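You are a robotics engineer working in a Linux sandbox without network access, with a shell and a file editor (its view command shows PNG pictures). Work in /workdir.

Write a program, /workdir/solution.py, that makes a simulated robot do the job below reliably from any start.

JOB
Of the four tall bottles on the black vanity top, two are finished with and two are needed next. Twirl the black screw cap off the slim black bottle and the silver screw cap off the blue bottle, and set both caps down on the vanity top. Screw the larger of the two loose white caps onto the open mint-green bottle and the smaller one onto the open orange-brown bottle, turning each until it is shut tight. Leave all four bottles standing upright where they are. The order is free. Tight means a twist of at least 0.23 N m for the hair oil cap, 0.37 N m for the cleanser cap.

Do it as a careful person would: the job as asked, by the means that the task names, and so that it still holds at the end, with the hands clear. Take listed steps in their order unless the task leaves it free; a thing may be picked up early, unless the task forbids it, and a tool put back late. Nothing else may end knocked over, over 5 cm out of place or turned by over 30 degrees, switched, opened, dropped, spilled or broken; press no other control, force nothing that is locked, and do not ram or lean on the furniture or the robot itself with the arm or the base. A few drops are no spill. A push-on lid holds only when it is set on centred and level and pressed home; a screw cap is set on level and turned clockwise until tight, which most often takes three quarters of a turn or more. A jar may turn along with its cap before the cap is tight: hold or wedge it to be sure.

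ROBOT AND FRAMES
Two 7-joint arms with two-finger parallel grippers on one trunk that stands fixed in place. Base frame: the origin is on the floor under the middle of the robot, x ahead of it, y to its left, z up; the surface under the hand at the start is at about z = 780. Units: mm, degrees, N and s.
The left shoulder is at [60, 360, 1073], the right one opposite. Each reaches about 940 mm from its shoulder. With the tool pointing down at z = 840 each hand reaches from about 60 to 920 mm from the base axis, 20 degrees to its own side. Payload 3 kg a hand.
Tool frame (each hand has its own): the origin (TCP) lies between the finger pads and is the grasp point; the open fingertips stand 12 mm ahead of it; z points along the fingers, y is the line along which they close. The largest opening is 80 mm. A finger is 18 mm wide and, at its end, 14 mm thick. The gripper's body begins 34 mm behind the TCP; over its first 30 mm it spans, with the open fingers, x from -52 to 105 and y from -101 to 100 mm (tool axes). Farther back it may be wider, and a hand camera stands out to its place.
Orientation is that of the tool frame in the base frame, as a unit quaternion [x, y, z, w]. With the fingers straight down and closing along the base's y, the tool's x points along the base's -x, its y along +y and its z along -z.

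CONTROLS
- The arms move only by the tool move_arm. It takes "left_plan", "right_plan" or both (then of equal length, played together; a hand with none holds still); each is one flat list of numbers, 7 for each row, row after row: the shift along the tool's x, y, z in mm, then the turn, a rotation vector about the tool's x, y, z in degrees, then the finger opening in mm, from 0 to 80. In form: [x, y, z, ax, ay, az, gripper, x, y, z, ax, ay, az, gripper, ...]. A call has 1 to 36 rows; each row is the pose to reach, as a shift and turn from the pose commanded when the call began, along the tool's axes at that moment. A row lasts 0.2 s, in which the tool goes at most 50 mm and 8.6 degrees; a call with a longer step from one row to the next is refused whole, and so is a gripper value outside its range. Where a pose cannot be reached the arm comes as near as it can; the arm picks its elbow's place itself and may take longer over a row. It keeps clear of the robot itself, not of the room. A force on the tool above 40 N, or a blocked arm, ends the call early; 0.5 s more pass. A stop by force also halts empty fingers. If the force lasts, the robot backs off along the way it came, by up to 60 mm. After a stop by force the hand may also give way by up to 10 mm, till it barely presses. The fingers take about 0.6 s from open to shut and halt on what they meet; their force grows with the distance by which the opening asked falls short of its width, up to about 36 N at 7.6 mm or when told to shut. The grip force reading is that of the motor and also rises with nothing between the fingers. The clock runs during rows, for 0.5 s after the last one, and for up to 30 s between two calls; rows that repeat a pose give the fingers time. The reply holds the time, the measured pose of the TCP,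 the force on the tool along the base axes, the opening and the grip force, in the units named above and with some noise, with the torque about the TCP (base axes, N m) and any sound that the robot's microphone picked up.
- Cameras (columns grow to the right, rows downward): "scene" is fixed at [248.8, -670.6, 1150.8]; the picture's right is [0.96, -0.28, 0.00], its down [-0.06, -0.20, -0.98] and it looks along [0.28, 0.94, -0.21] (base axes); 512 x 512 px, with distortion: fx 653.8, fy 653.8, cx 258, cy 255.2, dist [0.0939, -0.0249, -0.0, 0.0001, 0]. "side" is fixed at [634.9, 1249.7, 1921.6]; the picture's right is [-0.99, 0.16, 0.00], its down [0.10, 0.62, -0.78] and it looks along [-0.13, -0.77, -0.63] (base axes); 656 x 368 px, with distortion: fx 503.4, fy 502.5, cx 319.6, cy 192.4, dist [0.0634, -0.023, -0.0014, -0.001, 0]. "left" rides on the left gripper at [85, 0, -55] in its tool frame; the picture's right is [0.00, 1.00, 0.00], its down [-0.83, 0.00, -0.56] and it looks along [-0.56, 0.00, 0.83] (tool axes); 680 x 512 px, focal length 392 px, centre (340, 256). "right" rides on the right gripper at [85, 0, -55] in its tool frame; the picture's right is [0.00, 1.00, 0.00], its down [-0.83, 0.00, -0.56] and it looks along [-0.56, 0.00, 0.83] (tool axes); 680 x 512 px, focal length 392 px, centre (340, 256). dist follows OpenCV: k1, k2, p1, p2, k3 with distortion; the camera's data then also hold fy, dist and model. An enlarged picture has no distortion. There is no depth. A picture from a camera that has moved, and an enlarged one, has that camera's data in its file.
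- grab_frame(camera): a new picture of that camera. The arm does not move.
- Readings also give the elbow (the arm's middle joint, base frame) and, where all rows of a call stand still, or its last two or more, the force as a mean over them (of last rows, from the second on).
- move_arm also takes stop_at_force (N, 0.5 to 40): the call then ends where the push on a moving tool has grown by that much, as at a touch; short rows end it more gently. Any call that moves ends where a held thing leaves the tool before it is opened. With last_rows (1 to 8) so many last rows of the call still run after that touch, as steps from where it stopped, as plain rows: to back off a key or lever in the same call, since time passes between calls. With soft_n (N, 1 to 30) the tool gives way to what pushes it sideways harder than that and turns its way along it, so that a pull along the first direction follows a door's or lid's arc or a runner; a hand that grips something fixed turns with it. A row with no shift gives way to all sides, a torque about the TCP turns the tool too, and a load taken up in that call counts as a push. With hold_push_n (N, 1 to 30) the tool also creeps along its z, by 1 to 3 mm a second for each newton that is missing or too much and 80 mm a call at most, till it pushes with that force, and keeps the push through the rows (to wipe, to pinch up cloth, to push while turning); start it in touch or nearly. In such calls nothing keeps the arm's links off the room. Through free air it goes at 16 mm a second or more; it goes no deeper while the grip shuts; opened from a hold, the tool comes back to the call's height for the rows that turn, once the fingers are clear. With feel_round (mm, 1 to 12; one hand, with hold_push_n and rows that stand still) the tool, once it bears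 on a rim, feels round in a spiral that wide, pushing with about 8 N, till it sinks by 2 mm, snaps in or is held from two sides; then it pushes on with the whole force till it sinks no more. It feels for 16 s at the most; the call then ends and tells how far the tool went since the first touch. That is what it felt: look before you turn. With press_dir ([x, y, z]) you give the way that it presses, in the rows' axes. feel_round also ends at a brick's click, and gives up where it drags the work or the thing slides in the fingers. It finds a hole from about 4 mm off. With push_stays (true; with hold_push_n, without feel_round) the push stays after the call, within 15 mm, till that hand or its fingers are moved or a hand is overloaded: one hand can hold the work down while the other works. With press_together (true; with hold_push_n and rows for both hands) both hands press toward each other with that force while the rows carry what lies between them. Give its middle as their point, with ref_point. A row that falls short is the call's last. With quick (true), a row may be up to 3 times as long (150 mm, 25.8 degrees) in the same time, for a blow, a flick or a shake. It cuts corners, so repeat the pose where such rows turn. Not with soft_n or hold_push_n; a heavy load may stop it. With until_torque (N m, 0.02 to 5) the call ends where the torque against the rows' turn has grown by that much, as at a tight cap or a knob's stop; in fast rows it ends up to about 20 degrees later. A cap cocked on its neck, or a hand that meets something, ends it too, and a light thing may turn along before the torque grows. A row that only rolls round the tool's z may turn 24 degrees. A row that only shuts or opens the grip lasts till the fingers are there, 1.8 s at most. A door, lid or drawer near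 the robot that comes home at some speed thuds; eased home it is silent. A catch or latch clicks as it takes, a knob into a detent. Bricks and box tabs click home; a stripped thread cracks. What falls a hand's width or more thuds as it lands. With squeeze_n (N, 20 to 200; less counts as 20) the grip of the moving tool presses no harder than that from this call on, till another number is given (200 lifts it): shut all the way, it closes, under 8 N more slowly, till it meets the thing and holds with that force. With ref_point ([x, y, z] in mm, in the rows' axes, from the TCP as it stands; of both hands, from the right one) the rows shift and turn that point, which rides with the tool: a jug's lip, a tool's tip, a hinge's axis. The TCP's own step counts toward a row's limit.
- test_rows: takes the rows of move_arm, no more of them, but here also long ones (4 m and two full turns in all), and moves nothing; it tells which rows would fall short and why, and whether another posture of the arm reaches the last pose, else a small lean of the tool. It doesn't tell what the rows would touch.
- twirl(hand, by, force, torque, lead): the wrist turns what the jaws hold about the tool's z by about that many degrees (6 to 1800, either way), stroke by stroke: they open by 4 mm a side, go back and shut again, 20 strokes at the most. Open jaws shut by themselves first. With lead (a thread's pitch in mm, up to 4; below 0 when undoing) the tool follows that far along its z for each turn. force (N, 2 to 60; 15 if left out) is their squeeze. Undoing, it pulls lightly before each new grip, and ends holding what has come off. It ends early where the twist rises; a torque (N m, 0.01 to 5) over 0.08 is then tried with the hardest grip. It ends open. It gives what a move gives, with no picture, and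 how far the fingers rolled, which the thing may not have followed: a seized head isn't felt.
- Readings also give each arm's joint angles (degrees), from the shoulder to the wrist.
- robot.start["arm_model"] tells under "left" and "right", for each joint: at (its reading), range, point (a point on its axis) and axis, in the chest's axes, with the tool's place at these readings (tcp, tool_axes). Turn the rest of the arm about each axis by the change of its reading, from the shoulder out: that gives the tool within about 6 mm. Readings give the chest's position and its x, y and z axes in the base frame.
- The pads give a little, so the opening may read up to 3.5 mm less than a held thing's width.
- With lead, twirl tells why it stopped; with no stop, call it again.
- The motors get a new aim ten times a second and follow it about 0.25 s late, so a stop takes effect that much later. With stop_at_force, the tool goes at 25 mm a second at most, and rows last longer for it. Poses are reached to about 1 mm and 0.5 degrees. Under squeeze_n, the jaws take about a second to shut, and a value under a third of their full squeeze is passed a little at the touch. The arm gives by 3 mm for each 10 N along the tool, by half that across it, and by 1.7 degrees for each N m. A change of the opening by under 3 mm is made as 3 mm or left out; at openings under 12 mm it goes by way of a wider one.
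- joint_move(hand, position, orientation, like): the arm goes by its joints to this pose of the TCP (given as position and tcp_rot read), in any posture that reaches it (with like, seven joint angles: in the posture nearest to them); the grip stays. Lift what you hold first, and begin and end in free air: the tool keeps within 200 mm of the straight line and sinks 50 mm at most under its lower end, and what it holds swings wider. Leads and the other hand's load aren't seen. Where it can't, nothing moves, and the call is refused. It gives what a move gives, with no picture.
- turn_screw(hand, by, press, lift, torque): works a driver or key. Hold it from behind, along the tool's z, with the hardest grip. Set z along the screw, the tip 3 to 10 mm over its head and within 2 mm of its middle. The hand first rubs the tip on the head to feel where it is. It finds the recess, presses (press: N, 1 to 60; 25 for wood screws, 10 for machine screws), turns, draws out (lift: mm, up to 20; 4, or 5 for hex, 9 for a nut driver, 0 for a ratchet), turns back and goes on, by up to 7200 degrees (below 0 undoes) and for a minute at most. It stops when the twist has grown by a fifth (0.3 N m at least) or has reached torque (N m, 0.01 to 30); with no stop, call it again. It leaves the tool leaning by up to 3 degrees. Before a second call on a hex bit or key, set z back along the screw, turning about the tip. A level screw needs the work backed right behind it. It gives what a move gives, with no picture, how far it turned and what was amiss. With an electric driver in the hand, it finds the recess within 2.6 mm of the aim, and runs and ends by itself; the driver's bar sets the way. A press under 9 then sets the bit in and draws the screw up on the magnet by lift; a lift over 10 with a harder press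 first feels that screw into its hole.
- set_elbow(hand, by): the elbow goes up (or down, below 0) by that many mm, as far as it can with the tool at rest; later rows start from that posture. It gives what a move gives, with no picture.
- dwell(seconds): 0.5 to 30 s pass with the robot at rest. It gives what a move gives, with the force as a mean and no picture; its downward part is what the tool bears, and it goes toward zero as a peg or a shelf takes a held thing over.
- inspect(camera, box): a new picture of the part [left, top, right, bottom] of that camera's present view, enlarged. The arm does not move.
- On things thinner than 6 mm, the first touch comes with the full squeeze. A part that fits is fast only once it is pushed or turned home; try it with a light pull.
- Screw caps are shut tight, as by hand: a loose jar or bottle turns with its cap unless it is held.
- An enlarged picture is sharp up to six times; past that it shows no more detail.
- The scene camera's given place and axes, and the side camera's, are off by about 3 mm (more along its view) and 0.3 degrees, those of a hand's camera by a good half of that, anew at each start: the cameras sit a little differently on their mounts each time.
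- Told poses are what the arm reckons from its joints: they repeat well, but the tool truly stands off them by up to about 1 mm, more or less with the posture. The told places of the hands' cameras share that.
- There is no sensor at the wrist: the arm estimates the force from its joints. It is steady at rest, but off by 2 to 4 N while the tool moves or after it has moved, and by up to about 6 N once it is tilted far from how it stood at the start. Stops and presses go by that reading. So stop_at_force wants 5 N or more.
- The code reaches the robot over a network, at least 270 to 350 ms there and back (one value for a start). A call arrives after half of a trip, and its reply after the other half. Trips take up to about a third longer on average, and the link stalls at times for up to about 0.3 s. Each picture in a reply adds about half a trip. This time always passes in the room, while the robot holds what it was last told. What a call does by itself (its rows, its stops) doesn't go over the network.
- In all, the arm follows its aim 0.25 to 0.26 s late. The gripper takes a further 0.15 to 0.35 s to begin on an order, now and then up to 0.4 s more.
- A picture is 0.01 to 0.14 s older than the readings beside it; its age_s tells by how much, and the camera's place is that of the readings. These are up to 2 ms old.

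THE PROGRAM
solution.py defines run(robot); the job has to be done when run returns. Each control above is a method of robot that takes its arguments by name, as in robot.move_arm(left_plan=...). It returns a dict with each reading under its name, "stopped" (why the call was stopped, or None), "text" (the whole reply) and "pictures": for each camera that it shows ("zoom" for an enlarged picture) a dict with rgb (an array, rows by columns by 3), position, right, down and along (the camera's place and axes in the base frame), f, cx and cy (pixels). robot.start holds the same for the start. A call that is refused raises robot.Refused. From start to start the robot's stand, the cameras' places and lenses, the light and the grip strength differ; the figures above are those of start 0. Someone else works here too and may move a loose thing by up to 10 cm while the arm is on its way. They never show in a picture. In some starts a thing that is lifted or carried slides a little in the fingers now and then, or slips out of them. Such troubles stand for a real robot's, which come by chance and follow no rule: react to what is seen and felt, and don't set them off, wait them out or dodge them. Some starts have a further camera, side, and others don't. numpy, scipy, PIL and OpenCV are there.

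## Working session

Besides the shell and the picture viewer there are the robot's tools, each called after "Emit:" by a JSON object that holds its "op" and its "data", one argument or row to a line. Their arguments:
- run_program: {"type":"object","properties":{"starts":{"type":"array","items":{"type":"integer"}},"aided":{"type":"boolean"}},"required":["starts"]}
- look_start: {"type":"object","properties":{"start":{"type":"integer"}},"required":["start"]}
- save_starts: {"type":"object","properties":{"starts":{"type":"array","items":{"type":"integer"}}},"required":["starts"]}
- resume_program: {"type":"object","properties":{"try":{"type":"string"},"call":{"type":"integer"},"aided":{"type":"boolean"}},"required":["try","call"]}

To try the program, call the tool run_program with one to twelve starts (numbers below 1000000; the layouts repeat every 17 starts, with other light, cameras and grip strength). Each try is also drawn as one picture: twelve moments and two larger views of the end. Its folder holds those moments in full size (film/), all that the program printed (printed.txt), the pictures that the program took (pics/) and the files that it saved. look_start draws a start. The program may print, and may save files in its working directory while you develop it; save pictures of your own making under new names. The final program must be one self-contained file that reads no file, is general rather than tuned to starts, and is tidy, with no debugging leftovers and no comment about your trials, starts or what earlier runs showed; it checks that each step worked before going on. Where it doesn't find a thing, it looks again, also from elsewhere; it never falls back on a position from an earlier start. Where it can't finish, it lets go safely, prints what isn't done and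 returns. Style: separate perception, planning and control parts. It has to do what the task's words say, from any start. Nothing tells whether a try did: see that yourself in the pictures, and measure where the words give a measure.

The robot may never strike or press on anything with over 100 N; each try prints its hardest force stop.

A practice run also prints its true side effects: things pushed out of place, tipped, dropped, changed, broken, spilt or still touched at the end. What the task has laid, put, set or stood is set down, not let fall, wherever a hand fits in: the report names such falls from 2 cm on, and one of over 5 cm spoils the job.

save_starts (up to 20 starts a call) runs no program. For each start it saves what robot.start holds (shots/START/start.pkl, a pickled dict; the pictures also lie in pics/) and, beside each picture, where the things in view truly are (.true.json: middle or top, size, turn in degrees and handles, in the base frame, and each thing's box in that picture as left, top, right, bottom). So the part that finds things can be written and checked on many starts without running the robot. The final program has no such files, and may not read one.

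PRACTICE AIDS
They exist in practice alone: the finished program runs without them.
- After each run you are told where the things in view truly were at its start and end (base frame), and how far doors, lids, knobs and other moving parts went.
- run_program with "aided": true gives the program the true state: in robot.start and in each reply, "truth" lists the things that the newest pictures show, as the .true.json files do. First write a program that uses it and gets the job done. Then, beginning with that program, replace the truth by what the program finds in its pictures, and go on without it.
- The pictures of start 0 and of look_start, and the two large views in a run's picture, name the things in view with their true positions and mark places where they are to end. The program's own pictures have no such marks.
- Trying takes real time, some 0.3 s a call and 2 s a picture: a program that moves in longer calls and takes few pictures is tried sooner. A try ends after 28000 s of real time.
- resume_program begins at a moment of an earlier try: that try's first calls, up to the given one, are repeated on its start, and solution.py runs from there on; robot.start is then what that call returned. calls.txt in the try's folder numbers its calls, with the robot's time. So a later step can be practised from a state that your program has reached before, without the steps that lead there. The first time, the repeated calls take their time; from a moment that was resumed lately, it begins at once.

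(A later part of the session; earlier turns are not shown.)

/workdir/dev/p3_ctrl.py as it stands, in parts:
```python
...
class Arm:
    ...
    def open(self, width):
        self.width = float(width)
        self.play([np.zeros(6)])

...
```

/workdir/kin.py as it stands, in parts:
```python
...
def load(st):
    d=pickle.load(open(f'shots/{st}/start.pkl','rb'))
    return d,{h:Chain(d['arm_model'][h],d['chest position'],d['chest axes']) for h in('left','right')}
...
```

```bash
cd /workdir && cat dev/p1_perc.py | sed -n 55,400p; cat dev/p1b_perc.py
```

```text
class View:
    """A hand camera's picture, with what the hand's own fingers hide left out."""

    def __init__(self, picture, tcp, axes, opening, mount):
        self.rgb = cv2.GaussianBlur(np.asarray(picture["rgb"], np.float32), (0, 0), 0.8)
        self.told_eye = np.asarray(picture["position"], float)
        self.told_frame = np.array([picture["right"], picture["down"], picture["along"]], float)
        self.focus = float(picture["f"])
        self.middle = np.array([picture["cx"], picture["cy"]]) - 0.5
        self.tcp, self.axes = tcp, axes
        self.remount(mount)
        self.maps = {}
        self.open = np.zeros(self.rgb.shape[:2], np.uint8)
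        self.open[2:-2, 2:-2] = 1
        inner = opening / 2 + (HELD_MARGIN if opening < 40 else 0)
        for side in (-1, 1):
            tip = [(x, side * (inner + y), z) for x in (-11, 11) for y in (-1, 15) for z in (-12, 13)]
            stem = [(x, side * (inner + y), z) for x in (-12, 12) for y, z in ((5, -8), (16, -8), (5, -45), (30, -45))]
            for corners in (tip, stem):
                self.hide(tcp + np.array(corners) @ axes.T)

    def remount(self, mount):
        """Correct the camera's told pose by a shift and a turn (six values, tool axes)."""
        self.mount = np.array(mount, float)
        self.eye = self.told_eye + self.axes @ self.mount[:3]
        self.frame = Rotation.from_rotvec(self.axes @ self.mount[3:], degrees=True).apply(self.told_frame)

    def copy(self):
        twin = copy.copy(self)
        twin.open = self.open.copy()
        return twin

    def hide(self, corners):
        """Leave out the convex body with these corners."""
        pixels = np.clip(self.project(corners), -5000, 5000)
        cv2.fillConvexPoly(self.open, cv2.convexHull(np.round(pixels).astype(np.int32)), 0)

    def hide_upright(self, foot, radius, height):
        ring = foot + radius * heading(np.arange(0, 360, 30))
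        self.hide(np.vstack([ring, ring + height * UP]))

    def project(self, points):
        local = (points - self.eye) @ self.frame.T
        return self.middle + self.focus * local[..., :2] / np.maximum(local[..., 2:], 1.0)

    def scale(self, points):
        """Pixels to the mm at these points."""
        return self.focus / np.maximum((points - self.eye) @ self.frame[2], 30)

    def likeness(self, cue):
        """A map that falls by 1 or more across the edge of a thing with this cue; the plain one is in colour."""
        if cue not in self.maps:
            red, green, blue = cv2.split(self.rgb)
            if cue == "green":
                value = np.clip((green - np.maximum(red, blue)) / (green + 20), 0, 0.22) / 0.11
            elif cue == "blue":
                value = np.clip((blue - np.maximum(red, green)) / (blue + 20), 0, 0.5) / 0.22
            elif cue == "orange":
                value = np.clip((red - np.maximum(green, blue)) / (red + 20), 0.1, 0.55) / 0.2
            elif cue == "white":
                value = np.log(self.rgb.min(2) + 15) / 0.3
            elif cue == "black":
                value = -np.log(self.rgb.max(2) + 10) / 0.3
            else:
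                value = np.log(self.rgb + 15) / 0.35
            self.maps[cue] = value.astype(np.float32)
        return self.maps[cue]

    def grain(self, blur):
        """Two maps of how clearly the edges round each pixel run one way: cosine and sine of twice their angle."""
        if blur not in self.maps:
            bright = self.likeness("plain")
            dx, dy = (cv2.Sobel(bright, cv2.CV_32F, *order, scale=0.125) for order in ((1, 0), (0, 1)))
            xx, yy, xy = (cv2.GaussianBlur(a.sum(2), (0, 0), blur) for a in (dx * dx, dy * dy, dx * dy))
            total = xx + yy + np.median(xx + yy) + 0.004
            self.maps[blur] = (xx - yy) / total, 2 * xy / total
        return self.maps[blur]

    @staticmethod
    def read(image, pixels, blend=cv2.INTER_LINEAR):
        flat = pixels.reshape(-1, 2).astype(np.float32)
        padded = np.vstack([flat, np.zeros((-len(flat) % 1024, 2), np.float32)]).reshape(-1, 1024, 2)
        values = cv2.remap(image, padded, None, blend).reshape(-1, *image.shape[2:])
        return values[:len(flat)].reshape(pixels.shape[:-1] + image.shape[2:])

    def shows(self, pixels):
        return self.read(self.open, pixels, cv2.INTER_NEAREST) > 0

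    def drop(self, cue, inside, outside):
        """How far the likeness falls from inside to outside."""
        likeness = self.likeness(cue)
        fall = self.read(likeness, inside) - self.read(likeness, outside)
        return np.linalg.norm(fall, axis=-1) if cue == "plain" else fall

    def support(self, cue, pixels, normals, reach):
        """How well (up to 1) the picture bears out an edge at each pixel, give or take reach pixels."""
        if cue != "plain":
            return np.clip(self.drop(cue, pixels - reach * normals, pixels + reach * normals), -0.5, 1)
        cosine, sine = self.grain(int(np.clip(round(0.5 * np.median(reach)), 1, 4)))
        x, y = normals[..., 0], normals[..., 1]
        return self.read(cosine, pixels) * (x * x - y * y) + self.read(sine, pixels) * 2 * x * y


def outline(view, part, origins, axis, spacing):
    """Pixels on a cylinder's outline for each origin, their outward normals, and the length each stands for."""
    origins = np.atleast_2d(origins)[:, None]
    to_eye = view.eye - origins
    along = (to_eye @ axis)[..., None]
    across = to_eye - along * axis
    front = unit(across + 1e-6)
    side = np.cross(axis, front)
    graze = np.arccos(np.minimum(part.radius / np.maximum(np.linalg.norm(across, axis=-1, keepdims=True), 1e-6), 1))

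    def spread(length):
        count = max(2, int(round(length / spacing)))
        return ((np.arange(count) + 0.5) / count)[None, :, None]

    points, strides = [], []
    if part.high > part.low:
        heights = part.low + (part.high - part.low) * spread(part.high - part.low)
        for sign in (-1, 1):
            points.append(origins + part.radius * (np.cos(graze) * front + sign * np.sin(graze) * side) + heights * axis)
            strides.append(np.broadcast_to(axis * (part.high - part.low) / heights.size, points[-1].shape))
    for shown, height, face_seen in ((part.low_rim, part.low, along < part.low),
                                     (part.high_rim, part.high, along >= part.high)):
        if shown:
            share = 2 * spread(np.pi * part.radius) - 1
            half_arc = np.where(face_seen, np.pi - graze, graze)
            angle = np.pi * face_seen + half_arc * share
            points.append(origins + part.radius * (np.cos(angle) * front + np.sin(angle) * side) + height * axis)
            strides.append((np.cos(angle) * side - np.sin(angle) * front) * part.radius * 2 * half_arc / share.size)
    points, strides = np.concatenate(points, 1), np.concatenate(strides, 1)
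    pixels = view.project(points)
    tangents = (view.project(points + 0.01 * strides) - pixels) / 0.01
    normals = unit(tangents)[..., ::-1] * [1, -1]
    outward = pixels - view.project(origins + (part.low + part.high) / 2 * axis)
    return pixels, normals * np.sign((normals * outward).sum(-1, keepdims=True)), np.linalg.norm(tangents, axis=-1)


def match(views, shape, origins, axis, slack):
    """For each origin, the share of the shape's outline that the views show as an edge, within slack mm."""
    total, weight = np.zeros(len(origins)), np.zeros(len(origins))
    for view in views:
        whole, seen, borne_out = 1e-6, 1e-6, 0.0
        for part in shape:
            pixels, normals, lengths = outline(view, part, origins, axis, 0.45 * part.radius)
            scale = view.scale(origins + (part.low + part.high) / 2 * axis)
            reach = np.maximum(slack * scale, 2)[:, None, None]
            lengths = np.minimum(lengths, part.radius * scale[:, None])
            shown = lengths * (view.shows(pixels - reach * normals) & view.shows(pixels + reach * normals))
            whole += lengths.sum(1)
            seen += shown.sum(1)
            borne_out += (shown * view.support(part.cue, pixels, normals, reach)).sum(1)
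        trust = np.clip((seen / whole - 0.3) / 0.5, 0, 1)
        total += trust * borne_out / seen
        weight += trust
    return total / np.maximum(weight, 0.6)


def edge_offsets(view, part, pixels, normals, reach):
    """Where the nearest clear edge lies along each normal (pixels), and how clear it is (0 to 1)."""
    steps = np.arange(-reach, reach + 0.01, 0.5)
    line = pixels[:, None] + steps[None, :, None] * normals[:, None]
    inside, outside = line - 1.5 * normals[:, None], line + 1.5 * normals[:, None]
    fall = view.drop(part.cue, inside, outside)
    best = np.argmax(np.sqrt(np.maximum(fall, 0)) * np.exp(-0.5 * (steps / reach) ** 2), 1)
    contrast = np.linalg.norm(view.read(view.rgb, inside) - view.read(view.rgb, outside), axis=-1)
    contrast *= np.abs(steps - steps[best, None]) <= 2.5
    mass = np.maximum(contrast - 0.6 * contrast.max(1, keepdims=True), 0)
    return (mass @ steps) / np.maximum(mass.sum(1), 1e-6), np.clip(fall.max(1) / 0.6, 0, 1)


def fit(views, shape, pose_of, values, slack, doubt=5.0, swell_doubt=1.0):
    """Adjust the values until the shape at pose_of(values) = (origin, axis) lies on the views' edges.

    The doubt is how far each value may well be off at first, the swell's how many pixels the shape's size may.
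    """
    first = np.append(values, 0.0)
    values = first.copy()
    stiffness = np.diag(4 / np.append(np.broadcast_to(doubt, len(first) - 1), swell_doubt) ** 2)
    pairs = [(view, part) for view in views for part in shape]

    def trace(trial):
        origin, axis = pose_of(trial[:-1])
        outlines = [outline(view, part, origin, axis, 0.1 * part.radius) for view, part in pairs]
        return [((pixels + trial[-1] * normals)[0], normals[0], lengths[0]) for pixels, normals, lengths in outlines]

    for width in slack * np.array([1, 1, 0.6, 0.4, 0.25, 0.25]):
        moved = [trace(values + 0.05 * step) for step in np.eye(len(values))]
        origin, axis = pose_of(values[:-1])
        normal_matrix, pull = stiffness.copy(), stiffness @ (first - values)
        for index, (pixels, normals, lengths) in enumerate(trace(values)):
            view, part = pairs[index]
            seen = view.shows(pixels - 3 * normals) & view.shows(pixels + 3 * normals)
            if seen.sum() < 8:
                continue
            reach = np.ceil(max(2.5, width * view.scale(origin + part.high * axis)))
            offset, clear = edge_offsets(view, part, pixels[seen], normals[seen], reach)
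            slopes = np.stack([((m[index][0] - pixels) * normals).sum(1)[seen] / 0.05 for m in moved])
            weighted = slopes * clear * np.minimum(lengths[seen] / 3, 1) / (1 + (offset / (0.4 * reach)) ** 2)
            normal_matrix += weighted @ slopes.T
            pull += weighted @ offset
        values += np.linalg.solve(normal_matrix, pull)
    return values[:-1]


def quality(views, shape, origin, axis=UP):
    return float(match(views, shape, origin[None], axis, 2.0)[0])


def grid(middle, half_x, half_y, step):
    xs, ys = np.meshgrid(np.arange(-half_x, half_x + 0.1, step), np.arange(-half_y, half_y + 0.1, step))
    return np.stack([xs.ravel(), ys.ravel(), np.zeros(xs.size)], 1) + middle


def search(views, shape, origins):
    """The best place for the upright shape at or near one of these origins: (origin, quality)."""
    scores = np.concatenate([match(views, shape, chunk, UP, 3.5)
                             for chunk in np.array_split(origins, len(origins) // 3000 + 1)])
    found = []
    for _ in range(5):
        peak = origins[np.argmax(scores)]
        scores[np.linalg.norm(origins - peak, axis=1) < 7] = -1
        close = grid(peak, 4, 4, 1.0)
        fine = match(views, shape, close, UP, 1.5)
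        found.append((fine.max(), close[np.argmax(fine)]))
    best = max(found, key=lambda item: item[0])[1]
    origin = at_height(fit(views, shape, lambda v: (at_height(v, best[2]), UP), best[:2], 2.0), best[2])
    return origin, quality(views, shape, origin)


def locate(views, shape, expected):
    """Where a thing is that was last seen at this place, or None where the views don't show it."""
    for half in (4, 132):
        origin, score = search(views, shape, grid(expected, half, half, 4))
        log("locate", half, origin, score)  #D
        if score > (SURE if half == 4 else SEEN):
            return origin
    return None


def is_capped(views, bottle, foot, believed):
    """Whether a bottle has its cap on: as believed, unless the views clearly show otherwise."""
    same, other = (quality(views, head_shape(bottle, state), foot) for state in (believed, not believed))
    log("is_capped", bottle.name, believed, same, other)  #D
    return believed != (other > max(same + 0.2, GLIMPSED))


def fit_mount(views, shape, origin, shift_doubt, turn_doubt):
    """A standing thing's place and the camera's mount, from one hand's views of it at several yaws."""
    def pose_of(values):
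        for view in views:
            view.remount(values[2:])
        return at_height(values, origin[2]), UP

    values = np.r_[origin[:2], views[0].mount]
    doubt = [10] * 2 + [shift_doubt] * 3 + [turn_doubt] * 3
    values = fit(views, shape, pose_of, values, 2 + 2 * shift_doubt, doubt, swell_doubt=2.0)
    origin, _ = pose_of(values)
    return origin, values[2:], min(quality([view], shape, origin) for view in views)


def tilted(tilt):
    """The way that a held cap's closed face points (tool axes) when it is turned about the pads' line."""
    return np.array([np.sin(np.radians(tilt)), 0, -np.cos(np.radians(tilt))])


def cap_in_hand(view, cap, expected):
    """A held cap's middle (tool axes) and tilt as four values, or None where the picture doesn't show it."""
    def pose_of(values):
        return view.tcp + view.axes @ values[:3], view.axes @ tilted(values[3])

    shape = cap_shape(cap, by_colour=False)
    found = []
    for half, turns in ((3.75, [0]), (10, range(-18, 19, 6))):
        shifts = np.vstack([grid(0, half, half, 1.25)[:, [0, 2, 1]] + (0, aside, 0) for aside in (-1.2, 0, 1.2)])
        origins = pose_of(expected)[0] + shifts @ view.axes.T
        scores = [match([view], shape, origins, view.axes @ tilted(expected[3] + turn), 1.0) for turn in turns]
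        turn, shift = np.unravel_index(np.argmax(scores), np.shape(scores))
        values = expected + np.append(shifts[shift], turns[turn])
        for slack in (1.5, 0.8):
            values = fit([view], shape, pose_of, values, slack, swell_doubt=0.01)
        origin, axis = pose_of(values)
        found.append((match([view], shape, origin[None], axis, 1.0)[0], values))
    (near_score, near), (wide_score, wide) = found
    log("in_hand", cap.name, near, near_score, wide, wide_score, truth_in_hand(view, cap))  #D
    score, values = (wide_score, wide) if wide_score > near_score + 0.08 else (near_score, near)
    return values if score > SEEN else None


class Grip:
    """How a carried cap lies between the pads: its middle (tool axes) and its tilt."""

    def __init__(self, bottle, middle, lean):
        self.bottle, self.cap = bottle, bottle.cap
        self.middle, self.tilt = middle, lean
        self.lean = lean  # that of the hand when it took the cap

    def read(self, views):
        """See how the cap lies now; changes of depth and tilt too small to trust count as none."""
        before = np.append(self.middle, self.tilt)
        seen = [values for values in (cap_in_hand(view, self.cap, before) for view in views) if values is not None]
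        if seen:
            latest = np.mean([values for values in seen if np.abs(values - seen[-1]).max() < 2], 0)
            now = np.where(np.abs(latest - before) > (0, np.inf, 2.5, 3), latest, before)
            self.middle, self.tilt = now[:3], now[3]


def cap_on_neck(views, bottle, foot):
    """How far a cap stands above its shut height and how far it leans, or None where it isn't seen."""
    def pose_of(values):
        return foot + values[:3] + (bottle.cap_rim + bottle.cap.height / 2) * UP, unit(np.r_[np.radians(values[3:]), 1])

    shape = cap_shape(bottle.cap)
    shifts = np.vstack([grid(rise * UP, 4, 4, 1) for rise in range(-2, 16)])
    values = [*shifts[np.argmax(match(views, shape, pose_of(np.zeros(5))[0] + shifts, UP, 1.5))], 0, 0]
    values = fit(views, shape, pose_of, values, 2.0)
    score = quality(views, shape, *pose_of(values))
    log("on_neck", bottle.name, values, score, truth_of(bottle.cap))  #D
    return (values[2], np.hypot(*values[3:])) if score > SEEN else None


class Scene:
    """What is known of the vanity top."""

    def __init__(self):
        self.feet = {}  # of the bottles
        self.capped = {bottle: bottle in TO_OPEN for bottle in BOTTLES}
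        self.middles = {}  # of the loose caps
        self.bumps = []  # places where a cap met something unseen on its way down
        self.row_middle, self.facing = None, 0.0

    def loose_caps(self):
        return [bottle.cap for bottle in BOTTLES if not self.capped[bottle]]

    def height(self, bottle):
        return bottle.cap_rim + bottle.cap.height if self.capped[bottle] else bottle.height

    def in_row_axes(self, places):
        """How far places are behind the row of bottles, and how far to the left of its middle."""
        return ((places - self.row_middle) @ heading(self.facing + turn) for turn in (0, 90))

    def front_spot(self, aside):
        """A place on the line in front of the bottles where loose caps stand."""
        return self.row_middle - ROOM_IN_FRONT * heading(self.facing) + aside * heading(self.facing + 90)

    def forget(self, things):
        for thing in things:
            self.feet.pop(thing, None)
            self.middles.pop(thing, None)

    def read(self, views, found):
        """Add what these views from above show to the set of things found; returns those still missing."""
        found.update([bottle for bottle in BOTTLES if bottle not in found and self.read_bottle(views, bottle)])
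        self.forget([bottle.cap for bottle in BOTTLES if self.capped[bottle]])
        if self.row_middle is None and len(self.feet) == len(BOTTLES):
            feet = np.array(list(self.feet.values()))
            self.row_middle = feet.mean(0)
            along = np.linalg.svd(feet - self.row_middle)[2][0]
            self.facing = float(np.degrees(np.arctan(-along[0] / along[1])))
        if self.row_middle is not None:
            found.update([cap for cap in self.loose_caps() if cap not in found and self.read_cap(views, cap)])
        return [thing for thing in (*BOTTLES, *self.loose_caps()) if thing not in found]

    def read_bottle(self, views, bottle):
        """Find a bottle, and see whether its cap is on; tells whether it was found."""
        shape = bottle_shape(bottle, self.capped[bottle])
        foot = locate(views, shape, self.feet[bottle]) if bottle in self.feet else None
        if foot is None:
            foot, score = search(views, shape, grid(at_height(WORK_MIDDLE, TOP_Z), *WORK_HALF, 5))
            log("global", bottle.name, foot, score)  #D
            if score < SEEN:
                return False
        if bottle in self.feet:
            self.capped[bottle] = is_capped(views, bottle, foot, self.capped[bottle])
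        self.feet[bottle] = foot
        log("bottle", bottle.name, error_of(bottle, foot))  #D
        return True

    def read_cap(self, views, cap):
        """Find a loose cap among the other things; tells whether it was found."""
        shape = cap_shape(cap)
        views = [view.copy() for view in views]
        for view in views:
            for bottle, foot in self.feet.items():
                view.hide_upright(foot, bottle.radius + 2, self.height(bottle) + 2)
            for other, place in self.middles.items():
                if other != cap:
                    view.hide_upright(at_height(place, TOP_Z), other.radius, other.height)
        middle = locate(views, shape, self.middles[cap]) if cap in self.middles else None
        if middle is None:
            origins = grid(at_height(WORK_MIDDLE, TOP_Z + cap.height / 2), *WORK_HALF, 4)
            behind, _ = self.in_row_axes(origins)
            middle, score = search(views, shape, origins[behind < ROOM_BEHIND])
            log("global", cap.name, middle, score)  #D
            if score < SEEN:
                return False
        self.middles[cap] = middle
        log("cap", cap.name, error_of(cap, middle))  #D
        return True
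```

```bash
cd /workdir && cat dev/p2_plan.py; cat dev/data.py; cat dev/base.py; for f in dev/t*.py; do echo "== $f: $(head -c 200 $f | tr '\n' ' ')"; done; ls shots | wc -l; nproc
```

```text
# ---------------------------------------------------------------- planning

FINGER_REACH = 12.0  # the fingertips stand this far ahead of the TCP
BODY_BEHIND = 34.0
CAMERA_OUT = 105.0
FLANGE_OUT = 52.0
GRIP_DEPTH = 2.0  # of the TCP under a cap's top: only the pads' front halves bear, and these let go cleanly
LEANS = (0, -20, 30, 45)  # below 0 the camera's side goes down


def from_above(yaw, lean=0.0):
    """Tool axes with the fingers down and, at yaw 0, the camera toward the robot."""
    return Rotation.from_euler("ZY", [yaw, 180 + lean], degrees=True).as_matrix()


def from_front(yaw):
    """Tool axes with the fingers level along this yaw and the camera on top."""
    return from_above(yaw + 180, 90)


def hand_boxes(opening):
    """The hand as boxes in the tool's axes: (lowest corner, highest corner) for each."""
    half = opening / 2
    return np.array([[(-9, -half - 15, -10), (9, half + 15, FINGER_REACH)],
                     [(-11, -half - 30, -BODY_BEHIND), (11, half + 30, -10)],
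                     [(-FLANGE_OUT, -101, -130), (FLANGE_OUT, 101, -BODY_BEHIND)],
                     [(0, -30, -110), (CAMERA_OUT, 30, -BODY_BEHIND)],
                     [(-FLANGE_OUT, -70, -260), (70, 70, -130)]], float)


def lowest_point(axes, opening):
    """How far the hand reaches below its TCP."""
    return float(-(hand_boxes(opening) * axes[2]).min(1).sum(1).min())


def column(foot, radius, height):
    """Points on the wall of an upright cylinder."""
    ring = at_height(foot, TOP_Z) + radius * heading(np.arange(0, 360, 22.5))
    return np.vstack([ring + rise * UP for rise in np.linspace(0, height, int(height / 10) + 2)])


def obstacles(scene, but):
    """Points on all the known things but one, and on the bound of the room behind the bottles."""
    points = [column(foot, bottle.radius, scene.height(bottle)) for bottle, foot in scene.feet.items() if bottle != but]
    points += [column(middle, cap.radius, cap.height) for cap, middle in scene.middles.items() if cap != but]
    points += [column(place, 20, 30) for place in scene.bumps]
    wall = scene.row_middle + ROOM_BEHIND * heading(scene.facing)
    points += [wall + aside * heading(scene.facing + 90) + np.arange(0, 400, 25)[:, None] * UP
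               for aside in np.arange(-500, 501, 25)]
    return np.vstack(points)


def clearance(place, axes, opening, points):
    local = ((points - place) @ axes)[:, None]
    boxes = hand_boxes(opening)
    return float(np.linalg.norm(np.maximum(np.maximum(boxes[:, 0] - local, local - boxes[:, 1]), 0), axis=2).min())


def pick_opening(cap):
    return 2 * cap.radius + 24


def turning_opening(cap):
    """Wide enough to clear the cap, and narrow enough to pass the holding hand's camera."""
    return 2 * cap.radius + 10


def turning_height(bottle):
    """The height of the TCP that grips the shut cap."""
    return TOP_Z + bottle.cap_rim + bottle.cap.height - GRIP_DEPTH


def holding_height(bottle):
    """The height of the holding hand: its flange over the top, its camera under the turning hand."""
    under_hand = turning_height(bottle) + BODY_BEHIND - CAMERA_OUT - 10
    return float(np.clip(under_hand, TOP_Z + FLANGE_OUT + 8, TOP_Z + 75))


def lane_clearance(scene, bottle, yaw, points):
    """The room left to a hand that comes up to a bottle along this yaw."""
    place = at_height(scene.feet[bottle], holding_height(bottle))
    return min(clearance(place - back * heading(yaw), from_front(yaw), 80, points) for back in (0, 50, 100))


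def plan_hold(scene, bottle):
    """The yaw along which a hand comes up to a bottle."""
    points = obstacles(scene, bottle)
    for turn in sorted(range(-45, 46, 5), key=abs):
        if lane_clearance(scene, bottle, scene.facing + turn, points) > 4:
            return scene.facing + turn
    raise Setback(f"there is no room to hold the {bottle.name}")


def free_yaws(scene, outward):
    """The yaws that a hand's wrist allows, those facing the row first."""
    return [scene.facing - outward * turn for turn in sorted(range(-60, 211, 15), key=abs)]


def plan_pick(scene, cap, outward):
    """The TCP's place, the yaw and the lean for taking a loose cap; upright wherever there is room."""
    points = obstacles(scene, cap)
    opening = pick_opening(cap)
    for lean in LEANS:
        height = TOP_Z + max(cap.height - GRIP_DEPTH, lowest_point(from_above(0, lean), opening) + 2)
        place = at_height(scene.middles[cap], height)
        for margin in (12, 5):
            for yaw in free_yaws(scene, outward):
                if clearance(place, from_above(yaw, lean), opening, points) > margin:
                    return place, yaw, lean
    raise Setback(f"there is no room to take the {cap.name}")


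def plan_set_down(scene, held, outward, to_hold):
    """The TCP's place and axes that stand a held cap near its bottle, if possible out of the way to those still to hold."""
    bottle, cap, lean = held.bottle, held.cap, held.lean
    points = obstacles(scene, cap)
    _, own = scene.in_row_axes(scene.feet[bottle])

    def blocked_lanes(spot):
        return sum(lane_clearance(scene, other, scene.facing, column(spot, cap.radius, cap.height)) < 6 for other in to_hold)

    spots = [scene.front_spot(own + shift) for shift in sorted(range(-300, 301, 10), key=abs) if abs(own + shift) < 260]
    for spot in sorted(spots, key=blocked_lanes):
        if clearance(at_height(spot, TOP_Z + 14), from_above(scene.facing), 70, points) < 8:
            continue
        for yaw in free_yaws(scene, outward):
            axes = from_above(yaw, lean)
            upness = abs((axes @ tilted(held.tilt))[2])
            rise = upness * cap.height / 2 + np.sqrt(max(1 - upness ** 2, 0)) * cap.radius
            place = at_height(spot, TOP_Z + rise) - axes @ held.middle
            if clearance(place, axes, pick_opening(cap), points) > 8:
                return place, axes
    raise Setback(f"there is no room to set down the {cap.name}")


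import json,glob,os,cv2,pickle,numpy as np
def loadpic(f):
    p=json.load(open(f[:-4]+'.json')); p['rgb']=cv2.imread(f)[:,:,::-1].copy(); p['file']=f
    for k in('position','right','down','along','dist'):
        if k in p: p[k]=np.array(p[k],float)
    return p
def index(run):
    fs=[f for f in sorted(glob.glob(f'/workdir/runs/{run}/pics/*.png')) if not os.path.basename(f).startswith('000')]
    L=[json.loads(l) for l in open(f'/workdir/runs/{run}/labels.jsonl')]
    assert len(fs)==len(L),(len(fs),len(L))
    for f,l in zip(fs,L):
        assert l['cam'] in f; l['file']=f; l['T']={t['name']:t for t in l['truth']}
    return L
import numpy as np, cv2, json, time
from scipy.spatial.transform import Rotation as Rot
np.set_printoptions(precision=2,suppress=True,linewidth=200)
class Chain:
    def __init__(s,m,chest_p,chest_ax):
        C=np.array(chest_ax).T; c=np.array(chest_p)
        s.at=np.array(m['at']); s.rng=np.array(m['range'])
        s.pt=np.array(m['point'])@C.T+c; s.ax=np.array(m['axis'])@C.T
        s.ax/=np.linalg.norm(s.ax,axis=1)[:,None]
        s.tcp=C@np.array(m['tcp'])+c; s.R=C@np.array(m['tool_axes']).T
    def fk(s,q):
        R=np.eye(3); t=np.zeros(3); P=[];A=[]
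        for i in range(7):
            p=R@s.pt[i]+t; a=R@s.ax[i]; P.append(p);A.append(a)
            Ri=Rot.from_rotvec(a*np.radians(q[i]-s.at[i])).as_matrix()
            R=Ri@R; t=Ri@(t-p)+p
        return R@s.tcp+t, R@s.R, np.array(P), np.array(A)
    def ik(s,p,R,q0,it=100):
        q=np.array(q0,float)
        for k in range(it):
            pp,RR,P,A=s.fk(q)
            e=np.r_[(p-pp)/300,Rot.from_matrix(R@RR.T).as_rotvec()]
            if np.linalg.norm(e)<1e-4: return q
            J=np.vstack([np.cross(A,pp-P).T/300,A.T])
            dq=J.T@np.linalg.solve(J@J.T+1e-3*np.eye(6),e)
            dq*=min(1,0.3/np.abs(dq).max())
            q=np.clip(q+np.degrees(dq),s.rng[:,0],s.rng[:,1])
        return None
def holdR(yaw,pitch=0):
    y,p=np.radians([yaw,pitch])
    z=np.array([np.cos(y)*np.cos(p),np.sin(y)*np.cos(p),-np.sin(p)])
    x=np.array([np.cos(y)*np.sin(p),np.sin(y)*np.sin(p),np.cos(p)])
    return np.c_[x,np.cross(z,x),z]
def downR(yaw):
    return Rot.from_euler('z',yaw,degrees=True).as_matrix()@np.diag([-1.,1,-1])
class Bot:
    def __init__(s,robot):
        s.r=robot; s.last=robot.start; s.g={h:80. for h in('left','right')}; s.n=0
        if 'arm_model' in robot.start:
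            s.ch={h:Chain(robot.start['arm_model'][h],robot.start['chest position'],robot.start['chest axes']) for h in('left','right')}
    def call(s,name,verbose=False,**k):
        r=getattr(s.r,name)(**k); s.n+=1
        if 'left_position' in r or 'right_position' in r: s.last={**s.last,**r}
        kk={a:b for a,b in k.items() if 'plan' not in a}
        print('#',s.n,name,kk,'stopped:',r.get('stopped'),'pics',list(r.get('pictures',{})),'t',r.get('clock'))
        if verbose: print(r['text'])
        return r
    def show(s,h):
        L=s.last
        print('  ',h,L[h+'_position'],'z',s.pose(h)[1][:,2],'x',s.pose(h)[1][:,0],'F',L[h+'_ft_force'],'T',L[h+'_wrist_torque'],'o',L[h+'_opening'],L[h+'_grasp_force'],'q',np.round(L[h+'_joint angles']))
    def pose(s,h): return np.array(s.last[h+'_position']),Rot.from_quat(s.last[h+'_tcp_rot']).as_matrix()
    def q(s,h): return np.array(s.last[h+'_joint angles'])
    def follow(s,h,poses,g=None,verbose=False,**k):
        if g is not None: s.g[h]=g
        while poses:
            p0,R0=s.pose(h); rows=[]
            while poses and len(rows)<36*7:
                p,R=poses[0]; rv=Rot.from_matrix(R0.T@R).as_rotvec(degrees=True)
                if np.linalg.norm(rv)>130: break
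                rows+=[*(R0.T@(p-p0)),*rv,s.g[h]]; poses=poses[1:]
            r=s.call('move_arm',verbose,**{h+'_plan':[float(v) for v in rows]},**k)
            s.show(h)
            if r['stopped']: break
        return r
    def go(s,h,p,R=None,g=None,step=35,astep=7,hold=0,**k):
        p0,R0=s.pose(h); p=np.array(p,float); R=R0 if R is None else R
        rv=Rot.from_matrix(R@R0.T).as_rotvec()
        n=int(max(1,np.ceil(np.linalg.norm(p-p0)/step),np.ceil(np.degrees(np.linalg.norm(rv))/astep)))
        P=[(p0+(p-p0)*t,Rot.from_rotvec(rv*t).as_matrix()@R0) for t in np.arange(1,n+1)/n]
        return s.follow(h,P+[P[-1]]*hold,g,**k)
    def grip(s,h,g,rows=1,**k):
        s.g[h]=g
        r=s.call('move_arm',**{h+'_plan':[0,0,0,0,0,0,g]*rows},**k); s.show(h); return r
    def jgo(s,h,p,R,like):
        c=s.ch[h]; q0=s.q(h); q1=c.ik(np.array(p,float),R,like); print('q1',q1)
        for n in range(4,80):
            P=[c.fk(q0+(q1-q0)*t)[:2] for t in np.arange(n+1)/n]
            if all(np.linalg.norm(a[0]-b[0])<40 and Rot.from_matrix(a[1].T@b[1]).magnitude()<np.radians(7) for a,b in zip(P,P[1:])): break
        print(np.array([a[0] for a in P[::3]]).round().tolist())
        return s.follow(h,P[1:])
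def truth(r):
    return {t['name']:t for t in r['truth']}
== dev/t1.py: import sys,time exec(open('p0_head.py').read()+open('p1_perc.py').read()) from data import * np.set_printoptions(precision=1,suppress=True,linewidth=200) NM={BLACK:'styling gel',BLUE:'toner',GREEN:'cl
== dev/t10.py: from tl import * import re out={GREEN:[],ORANGE:[]} for d in sorted(glob.glob('/workdir/runs/01[89]_*'))+['/workdir/runs/023_start2','/workdir/runs/026_start5']:     L=index(os.path.basename(d))     f
== dev/t2.py: from t1 import * BY={v:k for k,v in NM.items()} rs=np.random.RandomState(0) for run in ['006_start1','006_start2','006_start3','006_start4']:     L=index(run); W={}     for l in L:         W.update(l[
== dev/t3.py: from t1 import * BY={v:k for k,v in NM.items()} ims=[] for want in ['put:toner cap','put:styling gel cap','far:styling gel bottle','low:hair oil cap','high:hair oil cap','at:hair oil cap','lifted:tone
== dev/t4.py: from tl import * L=index('007_start5'); N={l['n']:l for l in L} print([(l['n'],l['tag']) for l in L if l['tag'] in('sight','set_down','unscrew')]) ims=[] for n in (39,55,57,66):     l=N[n]; v=view(l);
== dev/t5.py: from tl import * from scipy.optimize import least_squares def zv(f):     v=View(loadpic(f),np.array([0,0,5000.]),np.eye(3),80,np.zeros(6)); v.open[2:-2,2:-2]=1; return v def gfit(views,model,x0,prior,
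== dev/t6.py: from tl import * def inhand(view,cap,x0,tilts):     def pose_of(values):         return view.tcp + view.axes @ np.array(values[:3]), view.axes @ np.array([np.sin(np.radians(values[3])), 0, -np.cos(np.
== dev/t7.py: from tl import * L=index('007_start5'); ims=[] S=[l for l in L if l['tag']=='sight'] print([(l['n'],l['cam']) for l in S]) for a,b in zip(S[::2],S[1::2]):     vs=[view(a),view(b)]     bt=min(BOTTLES,k
== dev/t8.py: import sys,os; os.chdir('/tmp'); sys.path.insert(0,'/workdir') from solution import * s=Scene(); s.row_middle=np.array([600,0,785.]); s.facing=0 for b,y in zip(BOTTLES,(195,65,-65,-195)): s.feet[b]=np
== dev/t9.py: from tl import * import json,glob ls=[json.loads(l) for l in open('/workdir/runs/026_start4/labels.jsonl')] fs=[f for f in sorted(glob.glob('/workdir/runs/026_start4/pics/*.png')) if '/000_' not in f]
== dev/tl.py: import sys,time,os _src=''.join(open('/workdir/dev/'+f).read() for f in ['p0_head.py','p1_perc.py','p1b_perc.py','p2_plan.py']) exec(''.join(l for l in _src.splitlines(True) if not l.rstrip().endswith
17
2
```

```bash
cd /workdir && cat dev/tl.py; cat runs/030_start431402/pics/003_left.json; ls shots; ls shots/1 shots/1/pics; for d in runs/0[123]*; do echo $d $(ls $d/pics/*.png 2>/dev/null| grep -v /000_ | head -12 | sed 's/.*_\(.\).*png/\1/' | tr -d '\n'); done | awk '{print $2}' | sort | uniq -c; cat dev/x1.py; cat dev/ed.py
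```

```text
import sys,time,os
_src=''.join(open('/workdir/dev/'+f).read() for f in ['p0_head.py','p1_perc.py','p1b_perc.py','p2_plan.py'])
exec(''.join(l for l in _src.splitlines(True) if not l.rstrip().endswith('#D')))
from data import *
np.set_printoptions(precision=2,suppress=True,linewidth=200)
NM={BLACK:'styling gel',BLUE:'toner',GREEN:'cleanser',ORANGE:'hair oil'}
BY={v:k for k,v in NM.items()}
def view(l,mount=None):
    p,q,o=l['pose'][l['cam']]; return View(loadpic(l['file']),np.array(p),Rotation.from_quat(q).as_matrix(),o,l.get('mount',np.zeros(6)) if mount is None else mount)
def draw(v,items,at=None,r=50,size=400):
    im=np.ascontiguousarray((255*(v.rgb/255)**.7).astype('u1')[:,:,::-1]); im[v.open==0]=im[v.open==0]*[1,.6,.6]
    c=np.array([340,256.]); k=1
    if at is not None:
        c=v.project(at); k=size/2/(r*v.scale(at))
        im=cv2.warpAffine(im,np.array([[k,0,size/2-k*c[0]],[0,k,size/2-k*c[1]]]),(size,size),flags=cv2.INTER_CUBIC)
    for j,(shape,o,a) in enumerate(items):
        for part in shape:
            for px in outline(v,part,o,a,2)[0][0]:
                if at is not None: px=(px-c)*k+size/2
                cv2.circle(im,tuple(np.round(px*16).astype(int)),16,[(0,0,255),(0,255,255),(255,0,255)][j%3],-1,cv2.LINE_AA,4)
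    return im
def sheet(ims,cols,out='/workdir/v/a.png'):
    ims=list(ims)
    while len(ims)%cols: ims.append(np.zeros_like(ims[0]))
    cv2.imwrite(out,np.vstack([np.hstack(ims[i:i+cols]) for i in range(0,len(ims),cols)]))
def T(l,nm): return np.array(l['T'][nm]['centre'])
{"position": [385.4, 149.7, 1186.1], "right": [-0.0001, 1.0, 0.0006], "down": [0.8263, -0.0002, 0.5633], "along": [0.5633, 0.0006, -0.8263], "f": 391.8, "cx": 340.0, "cy": 256.0, "age_s": 0.024}0
1
10
11
12
13
14
15
16
2
3
4
5
6
7
8
9
shots/1:
pics
start.pkl

shots/1/pics:
000_left.json
000_left.png
000_left.true.json
000_right.json
000_right.png
000_right.true.json
000_scene.json
000_scene.png
000_scene.true.json
000_side.json
000_side.png
000_side.true.json
      2 lr
      2 lrllllllrlll
     53 lrlllllrrrrr
      1 lrlrlllllrrr
      1 lrlrlrlr
      2 lrrrrrrlllll
      1 rrr
      4 rrrrrrrrrrrr
      1 rrzrrrrzrrrr
def run(robot):
    job = Job(robot); job.survey(); job.calibrate(job.right, job.left)
    arm = job.right; out = []
    def zoom(at, r, tag):
        v = arm.look(); c = v.project(at); h = r * v.scale(at)
        z = robot.inspect(camera=arm.side, box=[int(c[0]-h), int(c[1]-h), int(c[0]+h), int(c[1]+h)])['pictures']['zoom']
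        out.append((tag, z, arm.place, arm.axes, arm.mount))
    job.left.stand_by(False); arm.stand_by(True)
    for b in BOTTLES[::-1]:
        f = job.scene.feet[b]; top = job.scene.height(b)
        p = at_height(f, TOP_Z + top - 60) - 150 * heading(0); p[1] = max(p[1], -120)
        arm.go(at_height(p, 1060), from_above(180, 90)); arm.go(p, from_above(180, 100))
        zoom(f + (top - 18) * UP, 32, b.name)
        if b in TO_CLOSE:
            m = job.scene.lies[b.cap].middle; p = at_height(m, 850) - 90 * heading(0); p[1] = max(p[1], -120)
            arm.go(p, from_above(180, 90)); zoom(m, 25, b.cap.name)
        arm.go(at_height(p, 1060))
    import pickle; pickle.dump((out, job.scene.feet[GREEN], {b.name: f for b, f in job.scene.feet.items()}, {c.name: l.middle for c, l in job.scene.lies.items()}), open('zooms.pkl', 'wb'))
def sub(f,a,b,cnt=1):
    s=open(f).read(); assert s.count(a)>=1,(f,a); open(f,'w').write(s.replace(a,b) if cnt==0 else s.replace(a,b,cnt))
def between(f,a,b,new):
    s=open(f).read(); i=s.index(a); j=s.index(b,i); open(f,'w').write(s[:i]+new+s[j:])
```

```bash
cd /workdir && python3 - <<'E'
import json,glob,numpy as np
# things in the frame of the row of bottles
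T={}
for f in glob.glob('shots/13/pics/*.true.json')+glob.glob('shots/13/*.true.json'):
    d=json.load(open(f)); d=d if isinstance(d,list) else d.get('things',d)
    for t in d: T.setdefault(t['name'],t)
print(list(T.values())[0])
import collections
A=collections.defaultdict(list)
for s in range(17):
    T={}
    for f in glob.glob(f'shots/{s}/**/*.true.json',recursive=True):
        d=json.load(open(f)); d=d if isinstance(d,list) else d.get('things',d)
        for t in d: T.setdefault(t['name'],t)
    B=[np.array(T[n+' bottle']['centre']) for n in('styling gel','toner','cleanser','hair oil')]
    m=np.mean(B,0); m[2]=0; l=B[0]-B[3]; l[2]=0; l/=np.linalg.norm(l); b=np.array([l[1],-l[0],0])
    print(s,m.round(),round(np.degrees(np.arctan2(b[1],b[0])),1))
    for n,t in T.items():
        if 'centre' in t:
            c=np.array(t['centre'])-m; A[n].append((c@b,c@l,c[2],*t.get('size',[0,0,0])))
for n,v in A.items():
    v=np.median(v,0)
    if v[0]<330 and abs(v[1])<560: print(n,v.round())
E
```

```text
{'name': 'styling gel bottle', 'centre': [590.0, 227.0, 861.0], 'size': [31.0, 31.0, 152.0], 'yaw': -88.0, 'tilt': 0, 'foot_top_z': [785.0, 937.0], 'box': [155, 274, 192, 346]}
0 [575.  84.   0.] 5.6
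1 [610. -82.   0.] -4.6
2 [592. -81.   0.] -6.6
3 [576. -27.   0.] -5.9
4 [604.  14.   0.] 5.0
5 [627.  -2.   0.] 1.6
6 [566.  76.   0.] 5.0
7 [637. -10.   0.] 3.8
8 [634.  -6.   0.] -1.0
9 [570.  91.   0.] 5.3
10 [634. -70.   0.] -1.5
11 [596. -13.   0.] 0.7
12 [616. -22.   0.] 1.6
13 [597.  32.   0.] 1.9
14 [604.  69.   0.] 5.3
15 [610.  50.   0.] 3.7
16 [635. -22.   0.] -3.5
styling gel bottle [ -0. 195. 861.  31.  31. 152.]
toner bottle [  0.  65. 851.  37.  37. 132.]
cleanser bottle [ -0. -65. 863.  35.  35. 156.]
hair oil bottle [   0. -195.  856.   40.   40.  142.]
styling gel cap [ -0. 195. 932.  26.  26.  25.]
toner cap [  0.  65. 914.  35.  35.  30.]
hair oil cap [ -90. -196.  793.   27.   27.   16.]
cleanser cap [-90. -66. 799.  33.  33.  28.]
potted succulent [ 195. -379.  880.  135.  141.  177.]
glass plate [ 37.  -5. 782. 606. 318.   5.]
cherry lip oil cap [ 237. -236.  848.   13.   13.   24.]
coral lip oil cap [ 254. -219.  861.   13.   13.   24.]
lemon lip oil cap [ 239. -277.  847.   13.   13.   24.]
buffing brush [ 218.  398. 1224.   26.   26.  174.]
powder brush [ 243.  367. 1232.   34.   34.  199.]
cherry lip oil bottle [ 237. -236.  825.   18.   18.   55.]
liner brush [ 218.  436. 1223.    9.    9.  178.]
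brush holder [ 255.  401. 1183.   88.  100.  100.]
trinket box lid [ 255.  387. 1029.    0.    0.    0.]
rose hair clip [ 213. -531. 1163.   49.   51.   35.]
brow pencil cap [ 246.  429. 1063.    9.    9.   46.]
trinket box [255. 387. 996.  80.  78.  50.]
lip gloss cap [ 264.  437. 1069.   13.   13.   42.]
serum cap [220. 365. 906.  19.  19.  40.]
cuticle oil cap [246. 264. 864.  13.  13.  26.]
blush brush [ 267.  388. 1228.   21.   21.  185.]
brow pencil [ 246.  459. 1021.    9.    9.  107.]
pencil tub [ 256.  483. 1007.   96.   76.   72.]
night cream cap [224. 416. 891.  49.  49.  30.]
cuticle oil bottle [246. 264. 834.  21.  21.  71.]
wedge perfume bottle [247. 223. 822.  44.  18.  48.]
serum bottle [220. 366. 857.  34.  34.  94.]
claw clip jaw [ 246. -504. 1020.    0.    0.    0.]
claw clip [ 248. -492.  997.   87.   27.   37.]
dahlia hair clip [-162. -493.  796.   39.   43.   23.]
end vanity drawer [ -23. -220.  682.    0.    0.    0.]
eyeshadow brush [ 242.  438. 1238.   10.   10.  206.]
brow brush [ 267.  436. 1224.   10.   10.  176.]
mini claw clip [ 251. -503. 1118.   26.   21.   17.]
lemon lip oil bottle [ 239. -277.  825.   18.   18.   54.]
coral lip oil bottle [ 254. -219.  832.   18.   18.   67.]
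```

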